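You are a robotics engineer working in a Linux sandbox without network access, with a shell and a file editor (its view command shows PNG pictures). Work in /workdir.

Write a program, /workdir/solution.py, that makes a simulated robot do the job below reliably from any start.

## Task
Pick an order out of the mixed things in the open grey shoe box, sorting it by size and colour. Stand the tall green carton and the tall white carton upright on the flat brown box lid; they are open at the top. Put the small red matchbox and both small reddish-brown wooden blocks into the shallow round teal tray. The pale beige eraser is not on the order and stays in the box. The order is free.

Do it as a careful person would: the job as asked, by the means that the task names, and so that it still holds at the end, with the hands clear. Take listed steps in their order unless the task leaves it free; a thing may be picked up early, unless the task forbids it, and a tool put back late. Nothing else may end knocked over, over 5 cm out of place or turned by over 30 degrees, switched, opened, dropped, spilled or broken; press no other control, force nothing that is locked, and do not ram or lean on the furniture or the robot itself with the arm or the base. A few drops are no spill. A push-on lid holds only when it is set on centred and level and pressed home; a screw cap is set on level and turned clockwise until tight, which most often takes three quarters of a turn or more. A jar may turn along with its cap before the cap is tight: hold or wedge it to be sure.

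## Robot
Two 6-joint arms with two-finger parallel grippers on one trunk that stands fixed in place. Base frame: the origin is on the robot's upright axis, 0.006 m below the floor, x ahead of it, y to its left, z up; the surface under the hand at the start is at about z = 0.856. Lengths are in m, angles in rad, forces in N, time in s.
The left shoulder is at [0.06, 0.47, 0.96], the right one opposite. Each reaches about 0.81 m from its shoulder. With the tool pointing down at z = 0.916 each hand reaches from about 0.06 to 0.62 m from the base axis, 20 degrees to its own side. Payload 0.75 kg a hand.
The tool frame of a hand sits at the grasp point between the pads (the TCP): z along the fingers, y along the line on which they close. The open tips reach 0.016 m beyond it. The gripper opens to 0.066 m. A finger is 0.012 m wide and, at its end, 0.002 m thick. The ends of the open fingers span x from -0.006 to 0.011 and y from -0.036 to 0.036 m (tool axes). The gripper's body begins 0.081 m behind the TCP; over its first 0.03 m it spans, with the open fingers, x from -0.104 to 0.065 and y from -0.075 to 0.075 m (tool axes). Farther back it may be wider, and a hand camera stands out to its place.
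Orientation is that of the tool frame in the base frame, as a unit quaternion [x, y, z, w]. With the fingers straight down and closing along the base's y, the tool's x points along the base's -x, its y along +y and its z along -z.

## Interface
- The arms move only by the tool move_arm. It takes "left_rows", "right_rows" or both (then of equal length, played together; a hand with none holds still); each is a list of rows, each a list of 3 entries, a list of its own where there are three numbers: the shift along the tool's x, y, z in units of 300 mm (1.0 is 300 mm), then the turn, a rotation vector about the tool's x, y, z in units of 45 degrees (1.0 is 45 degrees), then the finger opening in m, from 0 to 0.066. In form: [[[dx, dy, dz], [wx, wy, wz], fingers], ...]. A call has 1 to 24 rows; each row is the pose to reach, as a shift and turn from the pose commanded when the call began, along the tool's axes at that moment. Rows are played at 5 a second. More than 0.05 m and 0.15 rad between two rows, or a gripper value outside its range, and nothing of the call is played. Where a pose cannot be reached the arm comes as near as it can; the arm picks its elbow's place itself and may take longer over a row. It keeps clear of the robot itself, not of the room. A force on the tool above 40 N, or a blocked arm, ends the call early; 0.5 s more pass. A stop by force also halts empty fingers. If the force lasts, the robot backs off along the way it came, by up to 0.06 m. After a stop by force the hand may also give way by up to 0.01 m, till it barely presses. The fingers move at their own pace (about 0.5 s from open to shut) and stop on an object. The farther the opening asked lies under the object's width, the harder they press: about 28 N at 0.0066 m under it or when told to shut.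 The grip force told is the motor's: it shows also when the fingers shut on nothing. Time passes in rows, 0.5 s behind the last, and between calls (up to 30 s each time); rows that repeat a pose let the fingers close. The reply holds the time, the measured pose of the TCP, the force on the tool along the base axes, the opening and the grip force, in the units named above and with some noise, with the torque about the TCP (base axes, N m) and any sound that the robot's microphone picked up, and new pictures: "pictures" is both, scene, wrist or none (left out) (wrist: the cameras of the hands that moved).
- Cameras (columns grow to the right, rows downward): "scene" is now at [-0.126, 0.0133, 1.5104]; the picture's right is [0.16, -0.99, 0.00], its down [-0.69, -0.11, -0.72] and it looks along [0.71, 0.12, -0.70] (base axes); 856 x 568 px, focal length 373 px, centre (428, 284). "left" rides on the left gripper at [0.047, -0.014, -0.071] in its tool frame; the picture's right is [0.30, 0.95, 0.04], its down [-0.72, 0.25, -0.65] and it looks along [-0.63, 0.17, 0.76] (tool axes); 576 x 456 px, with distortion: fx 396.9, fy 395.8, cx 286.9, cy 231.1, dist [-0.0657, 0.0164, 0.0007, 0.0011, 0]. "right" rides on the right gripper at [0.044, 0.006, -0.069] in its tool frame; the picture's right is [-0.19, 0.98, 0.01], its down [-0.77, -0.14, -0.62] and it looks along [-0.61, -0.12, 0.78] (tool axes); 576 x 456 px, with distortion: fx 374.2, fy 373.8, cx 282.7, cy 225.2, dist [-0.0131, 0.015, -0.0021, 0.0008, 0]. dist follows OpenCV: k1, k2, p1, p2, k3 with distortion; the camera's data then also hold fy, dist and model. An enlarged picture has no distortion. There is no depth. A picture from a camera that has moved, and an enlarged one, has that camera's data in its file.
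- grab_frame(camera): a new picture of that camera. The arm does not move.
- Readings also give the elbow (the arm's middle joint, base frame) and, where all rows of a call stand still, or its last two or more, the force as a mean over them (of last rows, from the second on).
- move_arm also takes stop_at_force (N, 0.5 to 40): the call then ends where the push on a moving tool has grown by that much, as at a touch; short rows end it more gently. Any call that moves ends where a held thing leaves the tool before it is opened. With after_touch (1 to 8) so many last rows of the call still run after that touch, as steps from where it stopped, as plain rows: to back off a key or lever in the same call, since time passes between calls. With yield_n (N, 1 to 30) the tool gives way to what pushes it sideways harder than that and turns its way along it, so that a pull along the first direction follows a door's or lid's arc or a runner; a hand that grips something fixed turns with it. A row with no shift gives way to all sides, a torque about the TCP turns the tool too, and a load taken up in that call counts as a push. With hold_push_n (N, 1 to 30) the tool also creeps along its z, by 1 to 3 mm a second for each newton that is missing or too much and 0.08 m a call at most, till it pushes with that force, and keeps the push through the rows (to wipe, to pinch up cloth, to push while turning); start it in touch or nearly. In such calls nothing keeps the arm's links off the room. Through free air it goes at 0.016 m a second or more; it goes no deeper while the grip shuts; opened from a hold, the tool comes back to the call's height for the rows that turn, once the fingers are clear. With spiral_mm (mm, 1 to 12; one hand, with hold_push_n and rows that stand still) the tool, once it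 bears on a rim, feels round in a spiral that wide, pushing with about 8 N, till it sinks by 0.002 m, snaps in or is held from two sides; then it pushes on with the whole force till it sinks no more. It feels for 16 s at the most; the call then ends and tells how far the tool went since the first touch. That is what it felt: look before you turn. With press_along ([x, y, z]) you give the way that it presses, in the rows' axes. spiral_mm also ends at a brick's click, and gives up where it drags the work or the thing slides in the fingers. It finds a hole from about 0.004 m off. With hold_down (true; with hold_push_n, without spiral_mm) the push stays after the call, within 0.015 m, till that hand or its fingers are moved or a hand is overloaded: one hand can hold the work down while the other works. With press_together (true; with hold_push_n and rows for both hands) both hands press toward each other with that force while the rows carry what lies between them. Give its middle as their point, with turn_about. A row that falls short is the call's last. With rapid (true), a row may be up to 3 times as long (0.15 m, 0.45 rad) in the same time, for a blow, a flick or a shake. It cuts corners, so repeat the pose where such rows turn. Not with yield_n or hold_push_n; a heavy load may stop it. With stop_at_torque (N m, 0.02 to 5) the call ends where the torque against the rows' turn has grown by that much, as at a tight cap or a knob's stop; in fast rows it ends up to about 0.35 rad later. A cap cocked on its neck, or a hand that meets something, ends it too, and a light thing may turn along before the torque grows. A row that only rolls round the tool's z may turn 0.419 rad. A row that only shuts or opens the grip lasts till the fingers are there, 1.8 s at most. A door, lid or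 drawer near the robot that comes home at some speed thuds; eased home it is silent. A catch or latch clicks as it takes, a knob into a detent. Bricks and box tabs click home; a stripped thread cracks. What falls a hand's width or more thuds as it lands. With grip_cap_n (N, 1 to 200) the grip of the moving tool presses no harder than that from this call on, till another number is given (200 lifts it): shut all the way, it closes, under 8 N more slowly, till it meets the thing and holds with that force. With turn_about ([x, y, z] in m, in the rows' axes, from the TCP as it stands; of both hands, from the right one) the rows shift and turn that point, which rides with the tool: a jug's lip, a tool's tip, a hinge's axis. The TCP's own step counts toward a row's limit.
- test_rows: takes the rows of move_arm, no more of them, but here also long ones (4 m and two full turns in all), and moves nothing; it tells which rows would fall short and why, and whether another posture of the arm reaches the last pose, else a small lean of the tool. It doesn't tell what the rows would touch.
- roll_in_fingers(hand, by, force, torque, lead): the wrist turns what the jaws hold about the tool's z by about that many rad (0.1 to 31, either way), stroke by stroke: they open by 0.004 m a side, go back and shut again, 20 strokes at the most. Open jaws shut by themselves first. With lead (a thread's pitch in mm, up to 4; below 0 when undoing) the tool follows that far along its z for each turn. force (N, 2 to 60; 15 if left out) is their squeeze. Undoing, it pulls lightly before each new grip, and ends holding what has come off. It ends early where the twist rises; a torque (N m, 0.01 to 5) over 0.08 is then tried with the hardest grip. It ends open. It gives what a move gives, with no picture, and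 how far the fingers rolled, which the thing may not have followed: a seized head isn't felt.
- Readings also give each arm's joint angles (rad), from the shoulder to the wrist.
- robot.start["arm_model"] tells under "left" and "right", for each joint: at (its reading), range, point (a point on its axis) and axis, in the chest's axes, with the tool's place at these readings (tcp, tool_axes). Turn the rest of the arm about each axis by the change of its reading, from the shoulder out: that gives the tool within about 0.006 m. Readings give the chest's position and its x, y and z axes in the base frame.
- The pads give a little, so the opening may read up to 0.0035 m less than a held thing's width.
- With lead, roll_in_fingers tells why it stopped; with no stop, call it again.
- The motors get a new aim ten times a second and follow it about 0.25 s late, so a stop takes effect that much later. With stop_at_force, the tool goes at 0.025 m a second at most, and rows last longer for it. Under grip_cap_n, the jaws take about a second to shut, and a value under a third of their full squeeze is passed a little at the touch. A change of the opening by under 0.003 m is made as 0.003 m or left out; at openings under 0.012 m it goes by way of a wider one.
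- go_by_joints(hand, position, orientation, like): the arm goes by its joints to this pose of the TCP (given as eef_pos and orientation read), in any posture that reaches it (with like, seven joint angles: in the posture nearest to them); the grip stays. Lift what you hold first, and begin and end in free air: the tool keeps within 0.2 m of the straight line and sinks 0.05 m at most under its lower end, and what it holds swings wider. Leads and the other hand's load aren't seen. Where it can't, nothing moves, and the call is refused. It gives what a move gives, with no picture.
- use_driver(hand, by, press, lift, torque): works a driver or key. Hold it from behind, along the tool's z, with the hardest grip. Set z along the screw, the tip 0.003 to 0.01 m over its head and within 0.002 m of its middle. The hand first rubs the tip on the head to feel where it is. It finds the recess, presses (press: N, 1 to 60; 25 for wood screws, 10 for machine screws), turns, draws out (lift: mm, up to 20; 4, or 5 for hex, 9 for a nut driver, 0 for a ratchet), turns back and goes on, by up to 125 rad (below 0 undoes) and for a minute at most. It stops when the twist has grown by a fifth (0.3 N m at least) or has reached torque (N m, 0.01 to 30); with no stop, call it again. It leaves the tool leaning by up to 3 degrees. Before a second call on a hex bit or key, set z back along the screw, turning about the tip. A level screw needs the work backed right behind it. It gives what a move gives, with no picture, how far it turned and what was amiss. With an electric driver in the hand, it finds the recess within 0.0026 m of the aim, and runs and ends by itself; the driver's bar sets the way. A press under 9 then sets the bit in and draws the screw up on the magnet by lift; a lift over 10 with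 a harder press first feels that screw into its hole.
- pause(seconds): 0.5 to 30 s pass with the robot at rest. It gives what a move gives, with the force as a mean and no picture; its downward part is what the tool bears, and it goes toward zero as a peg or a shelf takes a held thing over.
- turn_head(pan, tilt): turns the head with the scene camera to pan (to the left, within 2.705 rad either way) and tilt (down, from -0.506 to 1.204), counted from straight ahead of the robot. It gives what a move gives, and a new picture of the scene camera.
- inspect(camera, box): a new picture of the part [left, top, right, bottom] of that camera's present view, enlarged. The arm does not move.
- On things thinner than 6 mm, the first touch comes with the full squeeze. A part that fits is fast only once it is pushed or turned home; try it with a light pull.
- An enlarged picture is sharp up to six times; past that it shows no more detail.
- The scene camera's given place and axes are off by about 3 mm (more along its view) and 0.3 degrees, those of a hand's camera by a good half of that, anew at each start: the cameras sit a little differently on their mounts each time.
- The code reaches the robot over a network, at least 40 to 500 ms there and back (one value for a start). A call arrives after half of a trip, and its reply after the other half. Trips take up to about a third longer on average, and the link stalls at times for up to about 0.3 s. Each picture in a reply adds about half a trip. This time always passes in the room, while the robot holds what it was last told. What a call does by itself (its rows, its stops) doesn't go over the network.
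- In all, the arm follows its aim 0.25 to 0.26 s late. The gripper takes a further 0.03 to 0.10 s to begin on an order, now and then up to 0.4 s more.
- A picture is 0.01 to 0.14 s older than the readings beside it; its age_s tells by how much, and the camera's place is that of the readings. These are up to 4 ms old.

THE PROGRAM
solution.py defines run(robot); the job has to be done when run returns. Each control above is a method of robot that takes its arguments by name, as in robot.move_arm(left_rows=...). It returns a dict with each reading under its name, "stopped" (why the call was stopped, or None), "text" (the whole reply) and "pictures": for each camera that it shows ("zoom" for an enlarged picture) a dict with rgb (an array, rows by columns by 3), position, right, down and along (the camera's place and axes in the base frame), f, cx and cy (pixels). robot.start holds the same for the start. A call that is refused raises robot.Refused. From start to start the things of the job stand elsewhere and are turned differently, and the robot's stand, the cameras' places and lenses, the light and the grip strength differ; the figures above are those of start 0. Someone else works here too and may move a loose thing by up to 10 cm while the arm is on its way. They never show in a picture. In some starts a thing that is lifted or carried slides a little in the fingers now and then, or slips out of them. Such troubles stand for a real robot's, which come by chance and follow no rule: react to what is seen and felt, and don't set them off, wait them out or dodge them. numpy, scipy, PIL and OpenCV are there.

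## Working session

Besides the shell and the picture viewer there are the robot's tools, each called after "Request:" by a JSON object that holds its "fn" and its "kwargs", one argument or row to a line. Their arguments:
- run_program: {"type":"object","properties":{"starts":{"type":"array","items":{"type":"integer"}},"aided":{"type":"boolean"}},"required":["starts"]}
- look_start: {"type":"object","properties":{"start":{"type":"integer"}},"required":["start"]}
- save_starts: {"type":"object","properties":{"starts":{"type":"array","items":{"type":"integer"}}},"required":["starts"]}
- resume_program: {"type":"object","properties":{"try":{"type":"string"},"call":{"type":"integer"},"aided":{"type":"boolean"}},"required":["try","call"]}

Start 0 reads:
time_s: 0.0
left_eef_pos: [0.3125, 0.734, 1.0751]
left_orientation: [0.0, 1.0, -0.012, -0.012]
left_contact_force: [-0.3, -0.2, -0.2]
left_moment: [-0.02, 0.01, 0.01]
left_grip_width: 0.066
left_finger_force: 0.0
left_joint angles: [-0.808, 0.044, 0.0, 1.468, 0.0, 1.665, -0.808]
left_elbow: [0.11, 0.5229, 1.257]
right_eef_pos: [0.2722, -0.1001, 1.087]
right_orientation: [0.0, 1.0, -0.005, -0.003]
right_contact_force: [-0.1, 0.0, 0.2]
right_moment: [0.01, -0.01, -0.01]
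right_grip_width: 0.066
right_finger_force: 0.0
right_joint angles: [1.051, 0.255, 0.0, 1.143, 0.0, 1.756, 1.049]
right_elbow: [0.126, -0.3539, 1.2351]
chest position: [-0.0001, -0.0002, 0.9601]
chest axes: [[1.0, 0.0, 0.0], [0.0, 1.0, 0.0], [0.0, 0.0, 1.0]]
head pan, tilt: [0.162, 0.768]
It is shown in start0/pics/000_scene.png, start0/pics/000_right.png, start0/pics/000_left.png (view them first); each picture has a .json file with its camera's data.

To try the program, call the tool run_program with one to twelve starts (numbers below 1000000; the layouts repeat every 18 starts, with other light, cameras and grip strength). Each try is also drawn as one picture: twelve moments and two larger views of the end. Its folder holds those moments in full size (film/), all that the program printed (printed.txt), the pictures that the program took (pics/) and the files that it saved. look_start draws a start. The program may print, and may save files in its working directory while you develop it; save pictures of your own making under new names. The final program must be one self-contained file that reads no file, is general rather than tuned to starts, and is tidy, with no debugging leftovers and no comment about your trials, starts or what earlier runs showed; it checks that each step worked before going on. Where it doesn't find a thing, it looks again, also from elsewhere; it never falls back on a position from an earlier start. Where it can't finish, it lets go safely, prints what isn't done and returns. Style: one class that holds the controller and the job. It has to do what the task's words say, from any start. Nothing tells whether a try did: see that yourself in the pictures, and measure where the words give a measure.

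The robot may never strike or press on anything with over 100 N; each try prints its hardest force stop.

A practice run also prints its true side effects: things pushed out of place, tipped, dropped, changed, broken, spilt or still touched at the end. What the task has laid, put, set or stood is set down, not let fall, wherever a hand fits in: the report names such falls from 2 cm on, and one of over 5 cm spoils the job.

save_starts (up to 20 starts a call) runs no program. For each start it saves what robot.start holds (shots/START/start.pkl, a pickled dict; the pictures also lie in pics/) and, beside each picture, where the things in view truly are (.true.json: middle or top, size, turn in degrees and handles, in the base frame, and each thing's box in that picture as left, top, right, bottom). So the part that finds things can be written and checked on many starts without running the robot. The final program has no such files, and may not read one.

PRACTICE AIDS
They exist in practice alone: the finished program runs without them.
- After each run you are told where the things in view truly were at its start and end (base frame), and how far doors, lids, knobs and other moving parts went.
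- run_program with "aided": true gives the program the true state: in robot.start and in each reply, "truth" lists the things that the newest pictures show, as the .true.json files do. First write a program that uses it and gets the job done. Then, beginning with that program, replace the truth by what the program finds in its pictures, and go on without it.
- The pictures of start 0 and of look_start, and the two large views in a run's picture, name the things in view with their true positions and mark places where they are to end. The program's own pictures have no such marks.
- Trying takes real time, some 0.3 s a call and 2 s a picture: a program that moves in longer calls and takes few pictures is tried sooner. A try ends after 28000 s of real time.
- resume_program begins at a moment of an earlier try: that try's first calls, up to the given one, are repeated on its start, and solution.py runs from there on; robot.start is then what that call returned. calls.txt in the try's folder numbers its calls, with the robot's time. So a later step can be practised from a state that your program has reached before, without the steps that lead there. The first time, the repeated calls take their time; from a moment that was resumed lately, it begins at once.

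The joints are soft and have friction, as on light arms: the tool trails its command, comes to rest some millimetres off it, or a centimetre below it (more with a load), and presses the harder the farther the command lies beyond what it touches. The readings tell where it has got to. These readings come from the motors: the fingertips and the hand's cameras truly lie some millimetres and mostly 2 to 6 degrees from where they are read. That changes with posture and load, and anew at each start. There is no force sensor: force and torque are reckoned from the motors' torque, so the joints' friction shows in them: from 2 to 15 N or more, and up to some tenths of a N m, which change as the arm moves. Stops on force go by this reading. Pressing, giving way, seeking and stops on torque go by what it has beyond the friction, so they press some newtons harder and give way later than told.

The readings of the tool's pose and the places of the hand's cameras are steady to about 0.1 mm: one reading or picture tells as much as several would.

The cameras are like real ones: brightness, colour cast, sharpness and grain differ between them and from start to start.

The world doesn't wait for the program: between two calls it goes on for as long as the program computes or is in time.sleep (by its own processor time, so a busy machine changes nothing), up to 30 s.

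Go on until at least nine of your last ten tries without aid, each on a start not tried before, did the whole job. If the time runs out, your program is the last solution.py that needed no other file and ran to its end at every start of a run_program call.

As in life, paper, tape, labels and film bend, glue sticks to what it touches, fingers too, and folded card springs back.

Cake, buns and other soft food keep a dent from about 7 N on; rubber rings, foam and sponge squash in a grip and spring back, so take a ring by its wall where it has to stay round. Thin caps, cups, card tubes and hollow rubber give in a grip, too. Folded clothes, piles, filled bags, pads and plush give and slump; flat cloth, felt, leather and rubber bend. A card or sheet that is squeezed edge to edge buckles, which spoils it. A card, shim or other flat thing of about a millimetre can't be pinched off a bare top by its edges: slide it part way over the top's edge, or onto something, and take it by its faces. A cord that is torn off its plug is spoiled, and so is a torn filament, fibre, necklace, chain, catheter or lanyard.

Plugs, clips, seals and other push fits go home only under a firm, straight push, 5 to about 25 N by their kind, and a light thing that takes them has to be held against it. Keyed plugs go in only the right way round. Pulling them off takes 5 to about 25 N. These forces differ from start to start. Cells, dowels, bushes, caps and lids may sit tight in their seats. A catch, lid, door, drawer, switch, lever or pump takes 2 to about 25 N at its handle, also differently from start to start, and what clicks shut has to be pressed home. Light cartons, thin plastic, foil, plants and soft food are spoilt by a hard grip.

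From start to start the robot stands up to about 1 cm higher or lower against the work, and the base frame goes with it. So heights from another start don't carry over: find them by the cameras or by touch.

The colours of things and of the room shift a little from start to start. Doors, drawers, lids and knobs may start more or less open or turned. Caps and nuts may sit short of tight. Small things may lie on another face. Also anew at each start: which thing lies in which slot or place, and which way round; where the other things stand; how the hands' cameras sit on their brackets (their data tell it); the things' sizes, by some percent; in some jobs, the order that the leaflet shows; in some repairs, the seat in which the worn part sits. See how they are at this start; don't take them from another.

```bash
cd /workdir && ls -laR . | head -50 && cat start0/pics/*.json && nproc && free -g && python3 -V && pip list 2>/dev/null
```

```text
.:
total 16
drwxr-xr-x  4 agent agent 4096 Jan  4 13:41 .
drwxr-xr-x 22 root  root  4096 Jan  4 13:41 ..
drwxr-xr-x  2 agent agent 4096 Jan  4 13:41 pics
drwxr-xr-x  3 agent agent 4096 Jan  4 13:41 start0

./pics:
total 8
drwxr-xr-x 2 agent agent 4096 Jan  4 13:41 .
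drwxr-xr-x 4 agent agent 4096 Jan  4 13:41 ..

./start0:
total 12
drwxr-xr-x 3 agent agent 4096 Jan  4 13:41 .
drwxr-xr-x 4 agent agent 4096 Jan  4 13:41 ..
drwxr-xr-x 2 agent agent 4096 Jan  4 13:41 pics

./start0/pics:
total 1400
drwxr-xr-x 2 agent agent   4096 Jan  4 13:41 .
drwxr-xr-x 3 agent agent   4096 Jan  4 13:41 ..
-rw-r--r-- 1 agent agent    275 Jan  1  1970 000_left.json
-rw-r--r-- 1 agent agent 295351 Jan  1  1970 000_left.png
-rw-r--r-- 1 agent agent    279 Jan  1  1970 000_right.json
-rw-r--r-- 1 agent agent 358366 Jan  1  1970 000_right.png
-rw-r--r-- 1 agent agent    198 Jan  1  1970 000_scene.json
-rw-r--r-- 1 agent agent 750262 Jan  1  1970 000_scene.png
{"position": [0.267, 0.7229, 1.148], "right": [-0.3026, 0.9518, -0.0504], "down": [0.7352, 0.2667, 0.6232], "along": [0.6067, 0.1516, -0.7804], "f": 396.9, "cx": 286.9, "cy": 231.1, "fy": 395.8, "dist": [-0.0657, 0.0164, 0.0007, 0.0011, 0], "model": "radial", "age_s": 0.095}{"position": [0.2292, -0.0935, 1.1572], "right": [0.1855, 0.9824, -0.0193], "down": [0.7733, -0.1339, 0.6197], "along": [0.6063, -0.1299, -0.7846], "f": 374.2, "cx": 282.7, "cy": 225.2, "fy": 373.8, "dist": [-0.0131, 0.015, -0.0021, 0.0008, 0], "model": "radial", "age_s": 0.096}{"position": [-0.126, 0.0133, 1.5104], "right": [0.1616, -0.9869, 0.0], "down": [-0.6859, -0.1123, -0.7189], "along": [0.7095, 0.1162, -0.6951], "f": 373.2, "cx": 428.0, "cy": 284.0, "age_s": 0.101}2
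               total        used        free      shared  buff/cache   available
Mem:               3           0           3           0           0           3
Swap:              0           0           0
Python 3.13.15
```

View /workdir/start0/pics/000_scene.png

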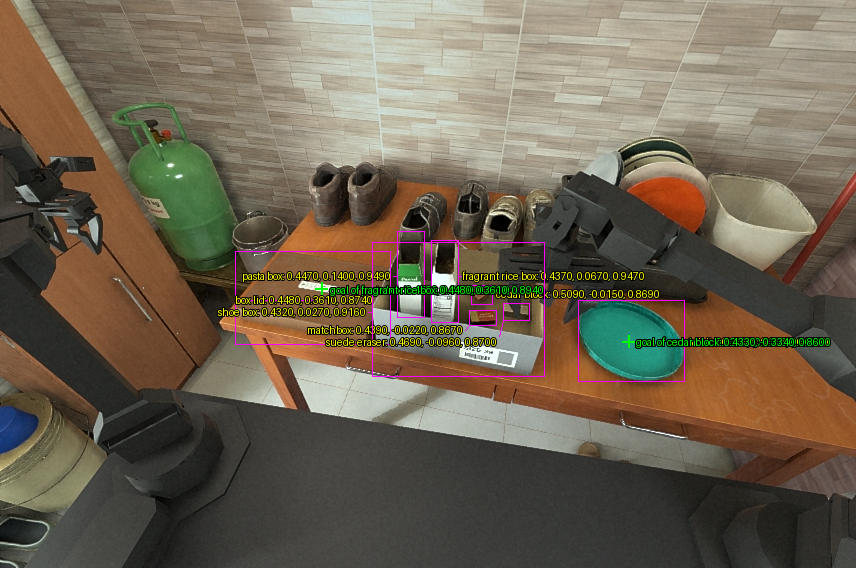

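View /workdir/start0/pics/000_right.png

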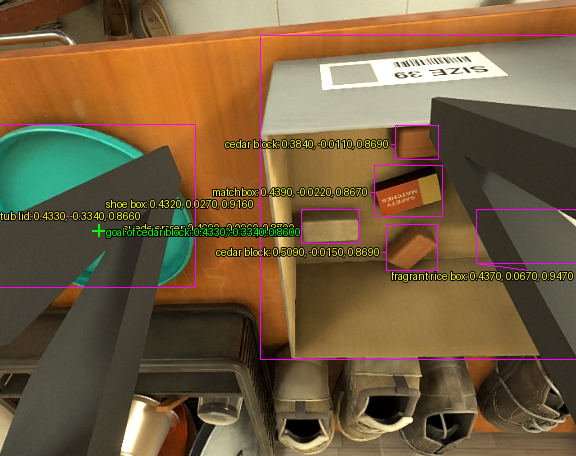

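View /workdir/start0/pics/000_left.png

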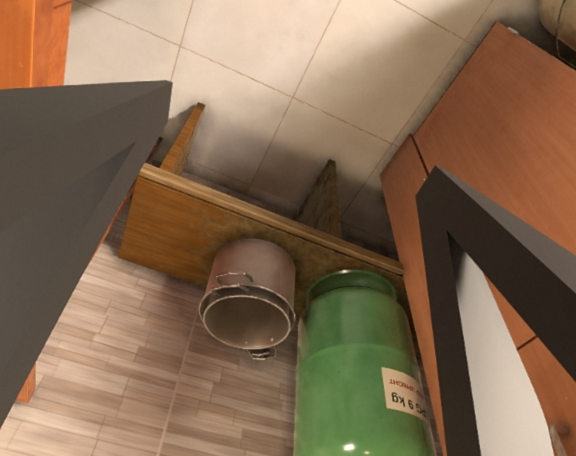

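Request:
{"fn": "save_starts", "kwargs": {
  "starts": [0,1,2,3,4,5,6,7,8,9,10,11,12,13,14,15,16,17]
}}

```text
shots/0: start.pkl, pics/000_scene.true.json, pics/000_right.true.json, pics/000_left.true.json
shots/1: start.pkl, pics/000_scene.true.json, pics/000_right.true.json, pics/000_left.true.json
shots/2: start.pkl, pics/000_scene.true.json, pics/000_right.true.json, pics/000_left.true.json
shots/3: start.pkl, pics/000_scene.true.json, pics/000_right.true.json, pics/000_left.true.json
shots/4: start.pkl, pics/000_scene.true.json, pics/000_right.true.json, pics/000_left.true.json
shots/5: start.pkl, pics/000_scene.true.json, pics/000_right.true.json, pics/000_left.true.json
shots/6: start.pkl, pics/000_scene.true.json, pics/000_right.true.json, pics/000_left.true.json
shots/7: start.pkl, pics/000_scene.true.json, pics/000_right.true.json, pics/000_left.true.json
shots/8: start.pkl, pics/000_scene.true.json, pics/000_right.true.json, pics/000_left.true.json
shots/9: start.pkl, pics/000_scene.true.json, pics/000_right.true.json, pics/000_left.true.json
shots/10: start.pkl, pics/000_scene.true.json, pics/000_right.true.json, pics/000_left.true.json
shots/11: start.pkl, pics/000_scene.true.json, pics/000_right.true.json, pics/000_left.true.json
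shots/12: start.pkl, pics/000_scene.true.json, pics/000_right.true.json, pics/000_left.true.json
shots/13: start.pkl, pics/000_scene.true.json, pics/000_right.true.json, pics/000_left.true.json
shots/14: start.pkl, pics/000_scene.true.json, pics/000_right.true.json, pics/000_left.true.json
shots/15: start.pkl, pics/000_scene.true.json, pics/000_right.true.json, pics/000_left.true.json
shots/16: start.pkl, pics/000_scene.true.json, pics/000_right.true.json, pics/000_left.true.json
shots/17: start.pkl, pics/000_scene.true.json, pics/000_right.true.json, pics/000_left.true.json
```

```bash
cd /workdir && ls -R shots | head -30; ls pics | head; python3 -c "
import numpy, scipy, cv2, PIL
print(numpy.__version__, scipy.__version__, cv2.__version__, PIL.__version__)
"; python3 -c "import torch" ; python3 -c "import sklearn"; python3 -c "import matplotlib"; which gcc g++ cc clang; lscpu | head -30
```

```text
shots:
0
1
10
11
12
13
14
15
16
17
2
3
4
5
6
7
8
9

shots/0:
pics
start.pkl

shots/0/pics:
000_left.json
000_left.png
000_left.true.json
000_right.json
000_right.png
2.3.5 1.16.1 4.12.0 12.3.0Traceback (most recent call last):
  File "<string>", line 1, in <module>
    import torch
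ModuleNotFoundError: No module named 'torch'
Traceback (most recent call last):
  File "<string>", line 1, in <module>
    import sklearn
ModuleNotFoundError: No module named 'sklearn'
Traceback (most recent call last):
  File "<string>", line 1, in <module>
    import matplotlib
ModuleNotFoundError: No module named 'matplotlib'
which: no gcc in (/usr/local/sbin:/usr/local/bin:/usr/sbin:/usr/bin:/sbin:/bin)
which: no g++ in (/usr/local/sbin:/usr/local/bin:/usr/sbin:/usr/bin:/sbin:/bin)
which: no cc in (/usr/local/sbin:/usr/local/bin:/usr/sbin:/usr/bin:/sbin:/bin)
which: no clang in (/usr/local/sbin:/usr/local/bin:/usr/sbin:/usr/bin:/sbin:/bin)
bash: lscpu: command not found
```

```bash
cd /workdir && cat shots/0/pics/000_scene.true.json; echo; cat shots/0/pics/000_right.true.json; echo; python3 -c "
import pickle, numpy as np
d=pickle.load(open('shots/0/start.pkl','rb'))
for k,v in d.items():
    if k=='pictures':
        for c,p in v.items():
            print(c,{a:(b if a!='rgb' else b.shape) for a,b in p.items()})
    else: print(k,repr(v))
"
```

```text
{"time_s": 0.0, "things": [{"name": "pasta box", "centre": [0.447, 0.14, 0.949], "size": [0.114, 0.053, 0.179], "yaw": 8.0, "tilt": 0, "foot_top_z": [0.86, 1.039], "box": [397, 231, 424, 317]}, {"name": "box lid", "centre": [0.448, 0.361, 0.874], "size": [0.309, 0.209, 0.036], "yaw": -94.0, "tilt": 0, "foot_top_z": [0.856, 0.891], "box": [235, 251, 390, 344]}, {"name": "fragrant rice box", "centre": [0.437, 0.067, 0.947], "size": [0.118, 0.049, 0.175], "yaw": -176.0, "tilt": 0, "foot_top_z": [0.86, 1.035], "box": [431, 240, 458, 322]}, {"name": "matchbox", "centre": [0.439, -0.022, 0.867], "size": [0.054, 0.031, 0.014], "yaw": -76.0, "tilt": 0, "foot_top_z": [0.86, 0.874], "box": [469, 310, 496, 325]}, {"name": "teal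 lid", "top": [0.433, -0.334, 0.86], "size": [0.143, 0.143], "yaw": -173.0}, {"name": "cedar block", "centre": [0.509, -0.015, 0.869], "size": [0.046, 0.028, 0.02], "yaw": 140.0, "tilt": 0, "foot_top_z": [0.86, 0.879], "box": [471, 285, 492, 304]}, {"name": "cedar block", "centre": [0.384, -0.011, 0.869], "size": [0.046, 0.028, 0.02], "yaw": 89.0, "tilt": 0, "foot_top_z": [0.86, 0.879]}, {"name": "shoe box", "centre": [0.432, 0.027, 0.916], "size": [0.321, 0.221, 0.121], "yaw": -94.0, "tilt": 0, "foot_top_z": [0.856, 0.976], "box": [372, 242, 544, 376]}, {"name": "suede eraser", "centre": [0.469, -0.096, 0.87], "size": [0.055, 0.028, 0.02], "yaw": -94.0, "tilt": 0, "foot_top_z": [0.86, 0.88], "box": [503, 303, 529, 320]}, {"name": "tub lid", "centre": [0.433, -0.334, 0.866], "size": [0.208, 0.208, 0.021], "yaw": -173.0, "tilt": 0, "foot_top_z": [0.856, 0.877], "box": [578, 300, 684, 381]}]}
{"time_s": 0.0, "things": [{"name": "pasta box", "centre": [0.447, 0.14, 0.949], "size": [0.114, 0.053, 0.179], "yaw": 8.0, "tilt": 0, "foot_top_z": [0.86, 1.039]}, {"name": "box lid", "centre": [0.448, 0.361, 0.874], "size": [0.309, 0.209, 0.036], "yaw": -94.0, "tilt": 0, "foot_top_z": [0.856, 0.891]}, {"name": "fragrant rice box", "centre": [0.437, 0.067, 0.947], "size": [0.118, 0.049, 0.175], "yaw": -176.0, "tilt": 0, "foot_top_z": [0.86, 1.035], "box": [476, 209, 580, 263]}, {"name": "matchbox", "centre": [0.439, -0.022, 0.867], "size": [0.054, 0.031, 0.014], "yaw": -76.0, "tilt": 0, "foot_top_z": [0.86, 0.874], "box": [374, 165, 442, 216]}, {"name": "teal lid", "top": [0.433, -0.334, 0.86], "size": [0.143, 0.143], "yaw": -173.0}, {"name": "cedar block", "centre": [0.509, -0.015, 0.869], "size": [0.046, 0.028, 0.02], "yaw": 140.0, "tilt": 0, "foot_top_z": [0.86, 0.879], "box": [386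, 224, 437, 270]}, {"name": "cedar block", "centre": [0.384, -0.011, 0.869], "size": [0.046, 0.028, 0.02], "yaw": 89.0, "tilt": 0, "foot_top_z": [0.86, 0.879], "box": [395, 125, 438, 159]}, {"name": "shoe box", "centre": [0.432, 0.027, 0.916], "size": [0.321, 0.221, 0.121], "yaw": -94.0, "tilt": 0, "foot_top_z": [0.856, 0.976], "box": [260, 35, 581, 359]}, {"name": "suede eraser", "centre": [0.469, -0.096, 0.87], "size": [0.055, 0.028, 0.02], "yaw": -94.0, "tilt": 0, "foot_top_z": [0.86, 0.88], "box": [301, 209, 359, 243]}, {"name": "tub lid", "centre": [0.433, -0.334, 0.866], "size": [0.208, 0.208, 0.021], "yaw": -173.0, "tilt": 0, "foot_top_z": [0.856, 0.877], "box": [-14, 124, 195, 287]}]}
stopped None
text 'time_s: 0.0\nleft_eef_pos: [0.3125, 0.734, 1.0751]\nleft_orientation: [0.0, 1.0, -0.012, -0.012]\nleft_contact_force: [-0.3, -0.2, -0.2]\nleft_moment: [-0.02, 0.01, 0.01]\nleft_grip_width: 0.066\nleft_finger_force: 0.0\nleft_joint angles: [-0.808, 0.044, 0.0, 1.468, 0.0, 1.665, -0.808]\nleft_elbow: [0.11, 0.5229, 1.257]\nright_eef_pos: [0.2722, -0.1001, 1.087]\nright_orientation: [0.0, 1.0, -0.005, -0.003]\nright_contact_force: [-0.1, 0.0, 0.2]\nright_moment: [0.01, -0.01, -0.01]\nright_grip_width: 0.066\nright_finger_force: 0.0\nright_joint angles: [1.051, 0.255, 0.0, 1.143, 0.0, 1.756, 1.049]\nright_elbow: [0.126, -0.3539, 1.2351]\nchest position: [-0.0001, -0.0002, 0.9601]\nchest axes: [[1.0, 0.0, 0.0], [0.0, 1.0, 0.0], [0.0, 0.0, 1.0]]\nhead pan, tilt: [0.162, 0.768]'
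time_s 0.0
left_eef_pos [0.3125, 0.734, 1.0751]
left_orientation [0.0, 1.0, -0.012, -0.012]
left_contact_force [-0.3, -0.2, -0.2]
left_moment [-0.02, 0.01, 0.01]
left_grip_width 0.066
left_finger_force 0.0
left_joint angles [-0.808, 0.044, 0.0, 1.468, 0.0, 1.665, -0.808]
left_elbow [0.11, 0.5229, 1.257]
right_eef_pos [0.2722, -0.1001, 1.087]
right_orientation [0.0, 1.0, -0.005, -0.003]
right_contact_force [-0.1, 0.0, 0.2]
right_moment [0.01, -0.01, -0.01]
right_grip_width 0.066
right_finger_force 0.0
right_joint angles [1.051, 0.255, 0.0, 1.143, 0.0, 1.756, 1.049]
right_elbow [0.126, -0.3539, 1.2351]
chest position [-0.0001, -0.0002, 0.9601]
chest axes [[1.0, 0.0, 0.0], [0.0, 1.0, 0.0], [0.0, 0.0, 1.0]]
head pan, tilt [0.162, 0.768]
scene {'position': array([-0.126 ,  0.0133,  1.5104]), 'right': array([ 0.1616, -0.9869,  0.    ]), 'down': array([-0.6859, -0.1123, -0.7189]), 'along': array([ 0.7095,  0.1162, -0.6951]), 'f': 373.2, 'cx': 428.0, 'cy': 284.0, 'age_s': 0.101, 'rgb': (568, 856, 3)}
right {'position': array([ 0.2292, -0.0935,  1.1572]), 'right': array([ 0.1855,  0.9824, -0.0193]), 'down': array([ 0.7733, -0.1339,  0.6197]), 'along': array([ 0.6063, -0.1299, -0.7846]), 'f': 374.2, 'cx': 282.7, 'cy': 225.2, 'fy': 373.8, 'dist': array([-0.0131,  0.015 , -0.0021,  0.0008,  0.    ]), 'model': 'radial', 'age_s': 0.096, 'rgb': (456, 576, 3)}
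left {'position': array([0.267 , 0.7229, 1.148 ]), 'right': array([-0.3026,  0.9518, -0.0504]), 'down': array([0.7352, 0.2667, 0.6232]), 'along': array([ 0.6067,  0.1516, -0.7804]), 'f': 396.9, 'cx': 286.9, 'cy': 231.1, 'fy': 395.8, 'dist': array([-0.0657,  0.0164,  0.0007,  0.0011,  0.    ]), 'model': 'radial', 'age_s': 0.095, 'rgb': (456, 576, 3)}
arm_model {'left': {'at': [-0.80756, 0.04433, 0.0, 1.4673, -0.0007, 1.66539, -0.80809], 'range': [[-3.05433, 3.05433], [-1.81514, 1.22173], [0.0, 0.0], [0.03491, 3.10669], [-3.05433, 3.05433], [-1.8326, 2.19911], [-3.05433, 3.05433]], 'point': [[0.06, 0.47, -0.048], [0.06, 0.47, 0.0], [0.06, 0.47, 0.0], [0.1103, 0.5226, 0.2971], [0.2483, 0.6668, 0.3089], [0.3173, 0.739, 0.3148], [0.3147, 0.7364, 0.2102]], 'axis': [[0.0, 0.0, -1.0], [-0.7226, 0.6913, 0.0], [0.0, 0.0, 0.0], [-0.7226, 0.6913, 0.0], [-0.6901, -0.7213, -0.0592], [-0.7226, 0.6912, 0.0008], [0.025, 0.0251, 0.9994]], 'slides': [False, False, False, False, False, False, False], 'tcp': [0.3124, 0.734, 0.1152], 'tool_axes': [[-0.9997, 0.0, 0.0242], [-0.0006, 0.9997, -0.0251], [-0.0242, -0.0251, -0.9994]]}, 'right': {'at': [1.05034, 0.25464, 0.0, 1.14302, -0.00035, 1.75545, 1.04964], 'range': [[-3.05433, 3.05433], [-1.81514, 1.22173], [0.0, 0.0], [0.03491, 3.10669], [-3.05433, 3.05433], [-1.8326, 2.19911], [-3.05433, 3.05433]], 'point': [[0.06, -0.47, -0.0481], [0.06, -0.47, 0.0], [0.06, -0.47, 0.0], [0.1263, -0.3544, 0.2753], [0.2242, -0.1835, 0.3097], [0.2732, -0.098, 0.327], [0.2726, -0.0991, 0.2222]], 'axis': [[0.0, 0.0, 1.0], [-0.8676, 0.4973, 0.0], [0.0, 0.0, 0.0], [-0.8676, 0.4973, 0.0], [0.4899, 0.8546, 0.1722], [-0.8675, 0.4974, -0.0003], [-0.0055, -0.0102, -0.9999]], 'slides': [False, False, False, False, False, False, False], 'tcp': [0.2722, -0.1001, 0.1272],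 'tool_axes': [[-1.0, 0.0002, 0.0047], [0.0001, 0.9999, -0.0102], [-0.0047, -0.0102, -0.9999]]}}
```

```bash
cd /workdir && mkdir -p dev view && cat > dev/mont.py <<'E'
import cv2, numpy as np, sys
def mont(ims, cols, out, scale=1.0):
    ims=[cv2.resize(i,None,fx=scale,fy=scale,interpolation=cv2.INTER_AREA if scale<1 else cv2.INTER_CUBIC) if scale!=1 else i for i in ims]
    h=max(i.shape[0] for i in ims); w=max(i.shape[1] for i in ims)
    rows=(len(ims)+cols-1)//cols
    M=np.zeros((rows*h,cols*w,3),np.uint8)
    for k,i in enumerate(ims):
        r,c=divmod(k,cols)
        if i.ndim==2: i=cv2.cvtColor(i,cv2.COLOR_GRAY2BGR)
        M[r*h:r*h+i.shape[0],c*w:c*w+i.shape[1]]=i
    cv2.imwrite(out,M)
if __name__=='__main__':
    out=sys.argv[1]; cols=int(sys.argv[2]); sc=float(sys.argv[3])
    ims=[]
    for f in sys.argv[4:]:
        i=cv2.imread(f); cv2.putText(i,'/'.join(f.split('/')[-3:]),(5,15),0,0.5,(0,255,255),1); ims.append(i)
    mont(ims,cols,out,sc)
E
python3 - <<'E'
import sys; sys.path.insert(0,'dev')
from mont import mont
import pickle, cv2
ims=[]
for s in range(18):
    d=pickle.load(open(f'shots/{s}/start.pkl','rb'))
    i=d['pictures']['scene']['rgb'][...,::-1][130:430,150:750].copy()
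    cv2.putText(i,str(s),(5,25),0,0.8,(0,255,255),2)
    ims.append(i)
mont(ims[:9],3,'view/a.png'); mont(ims[9:],3,'view/b.png')
E
```

```text
(no output)
```

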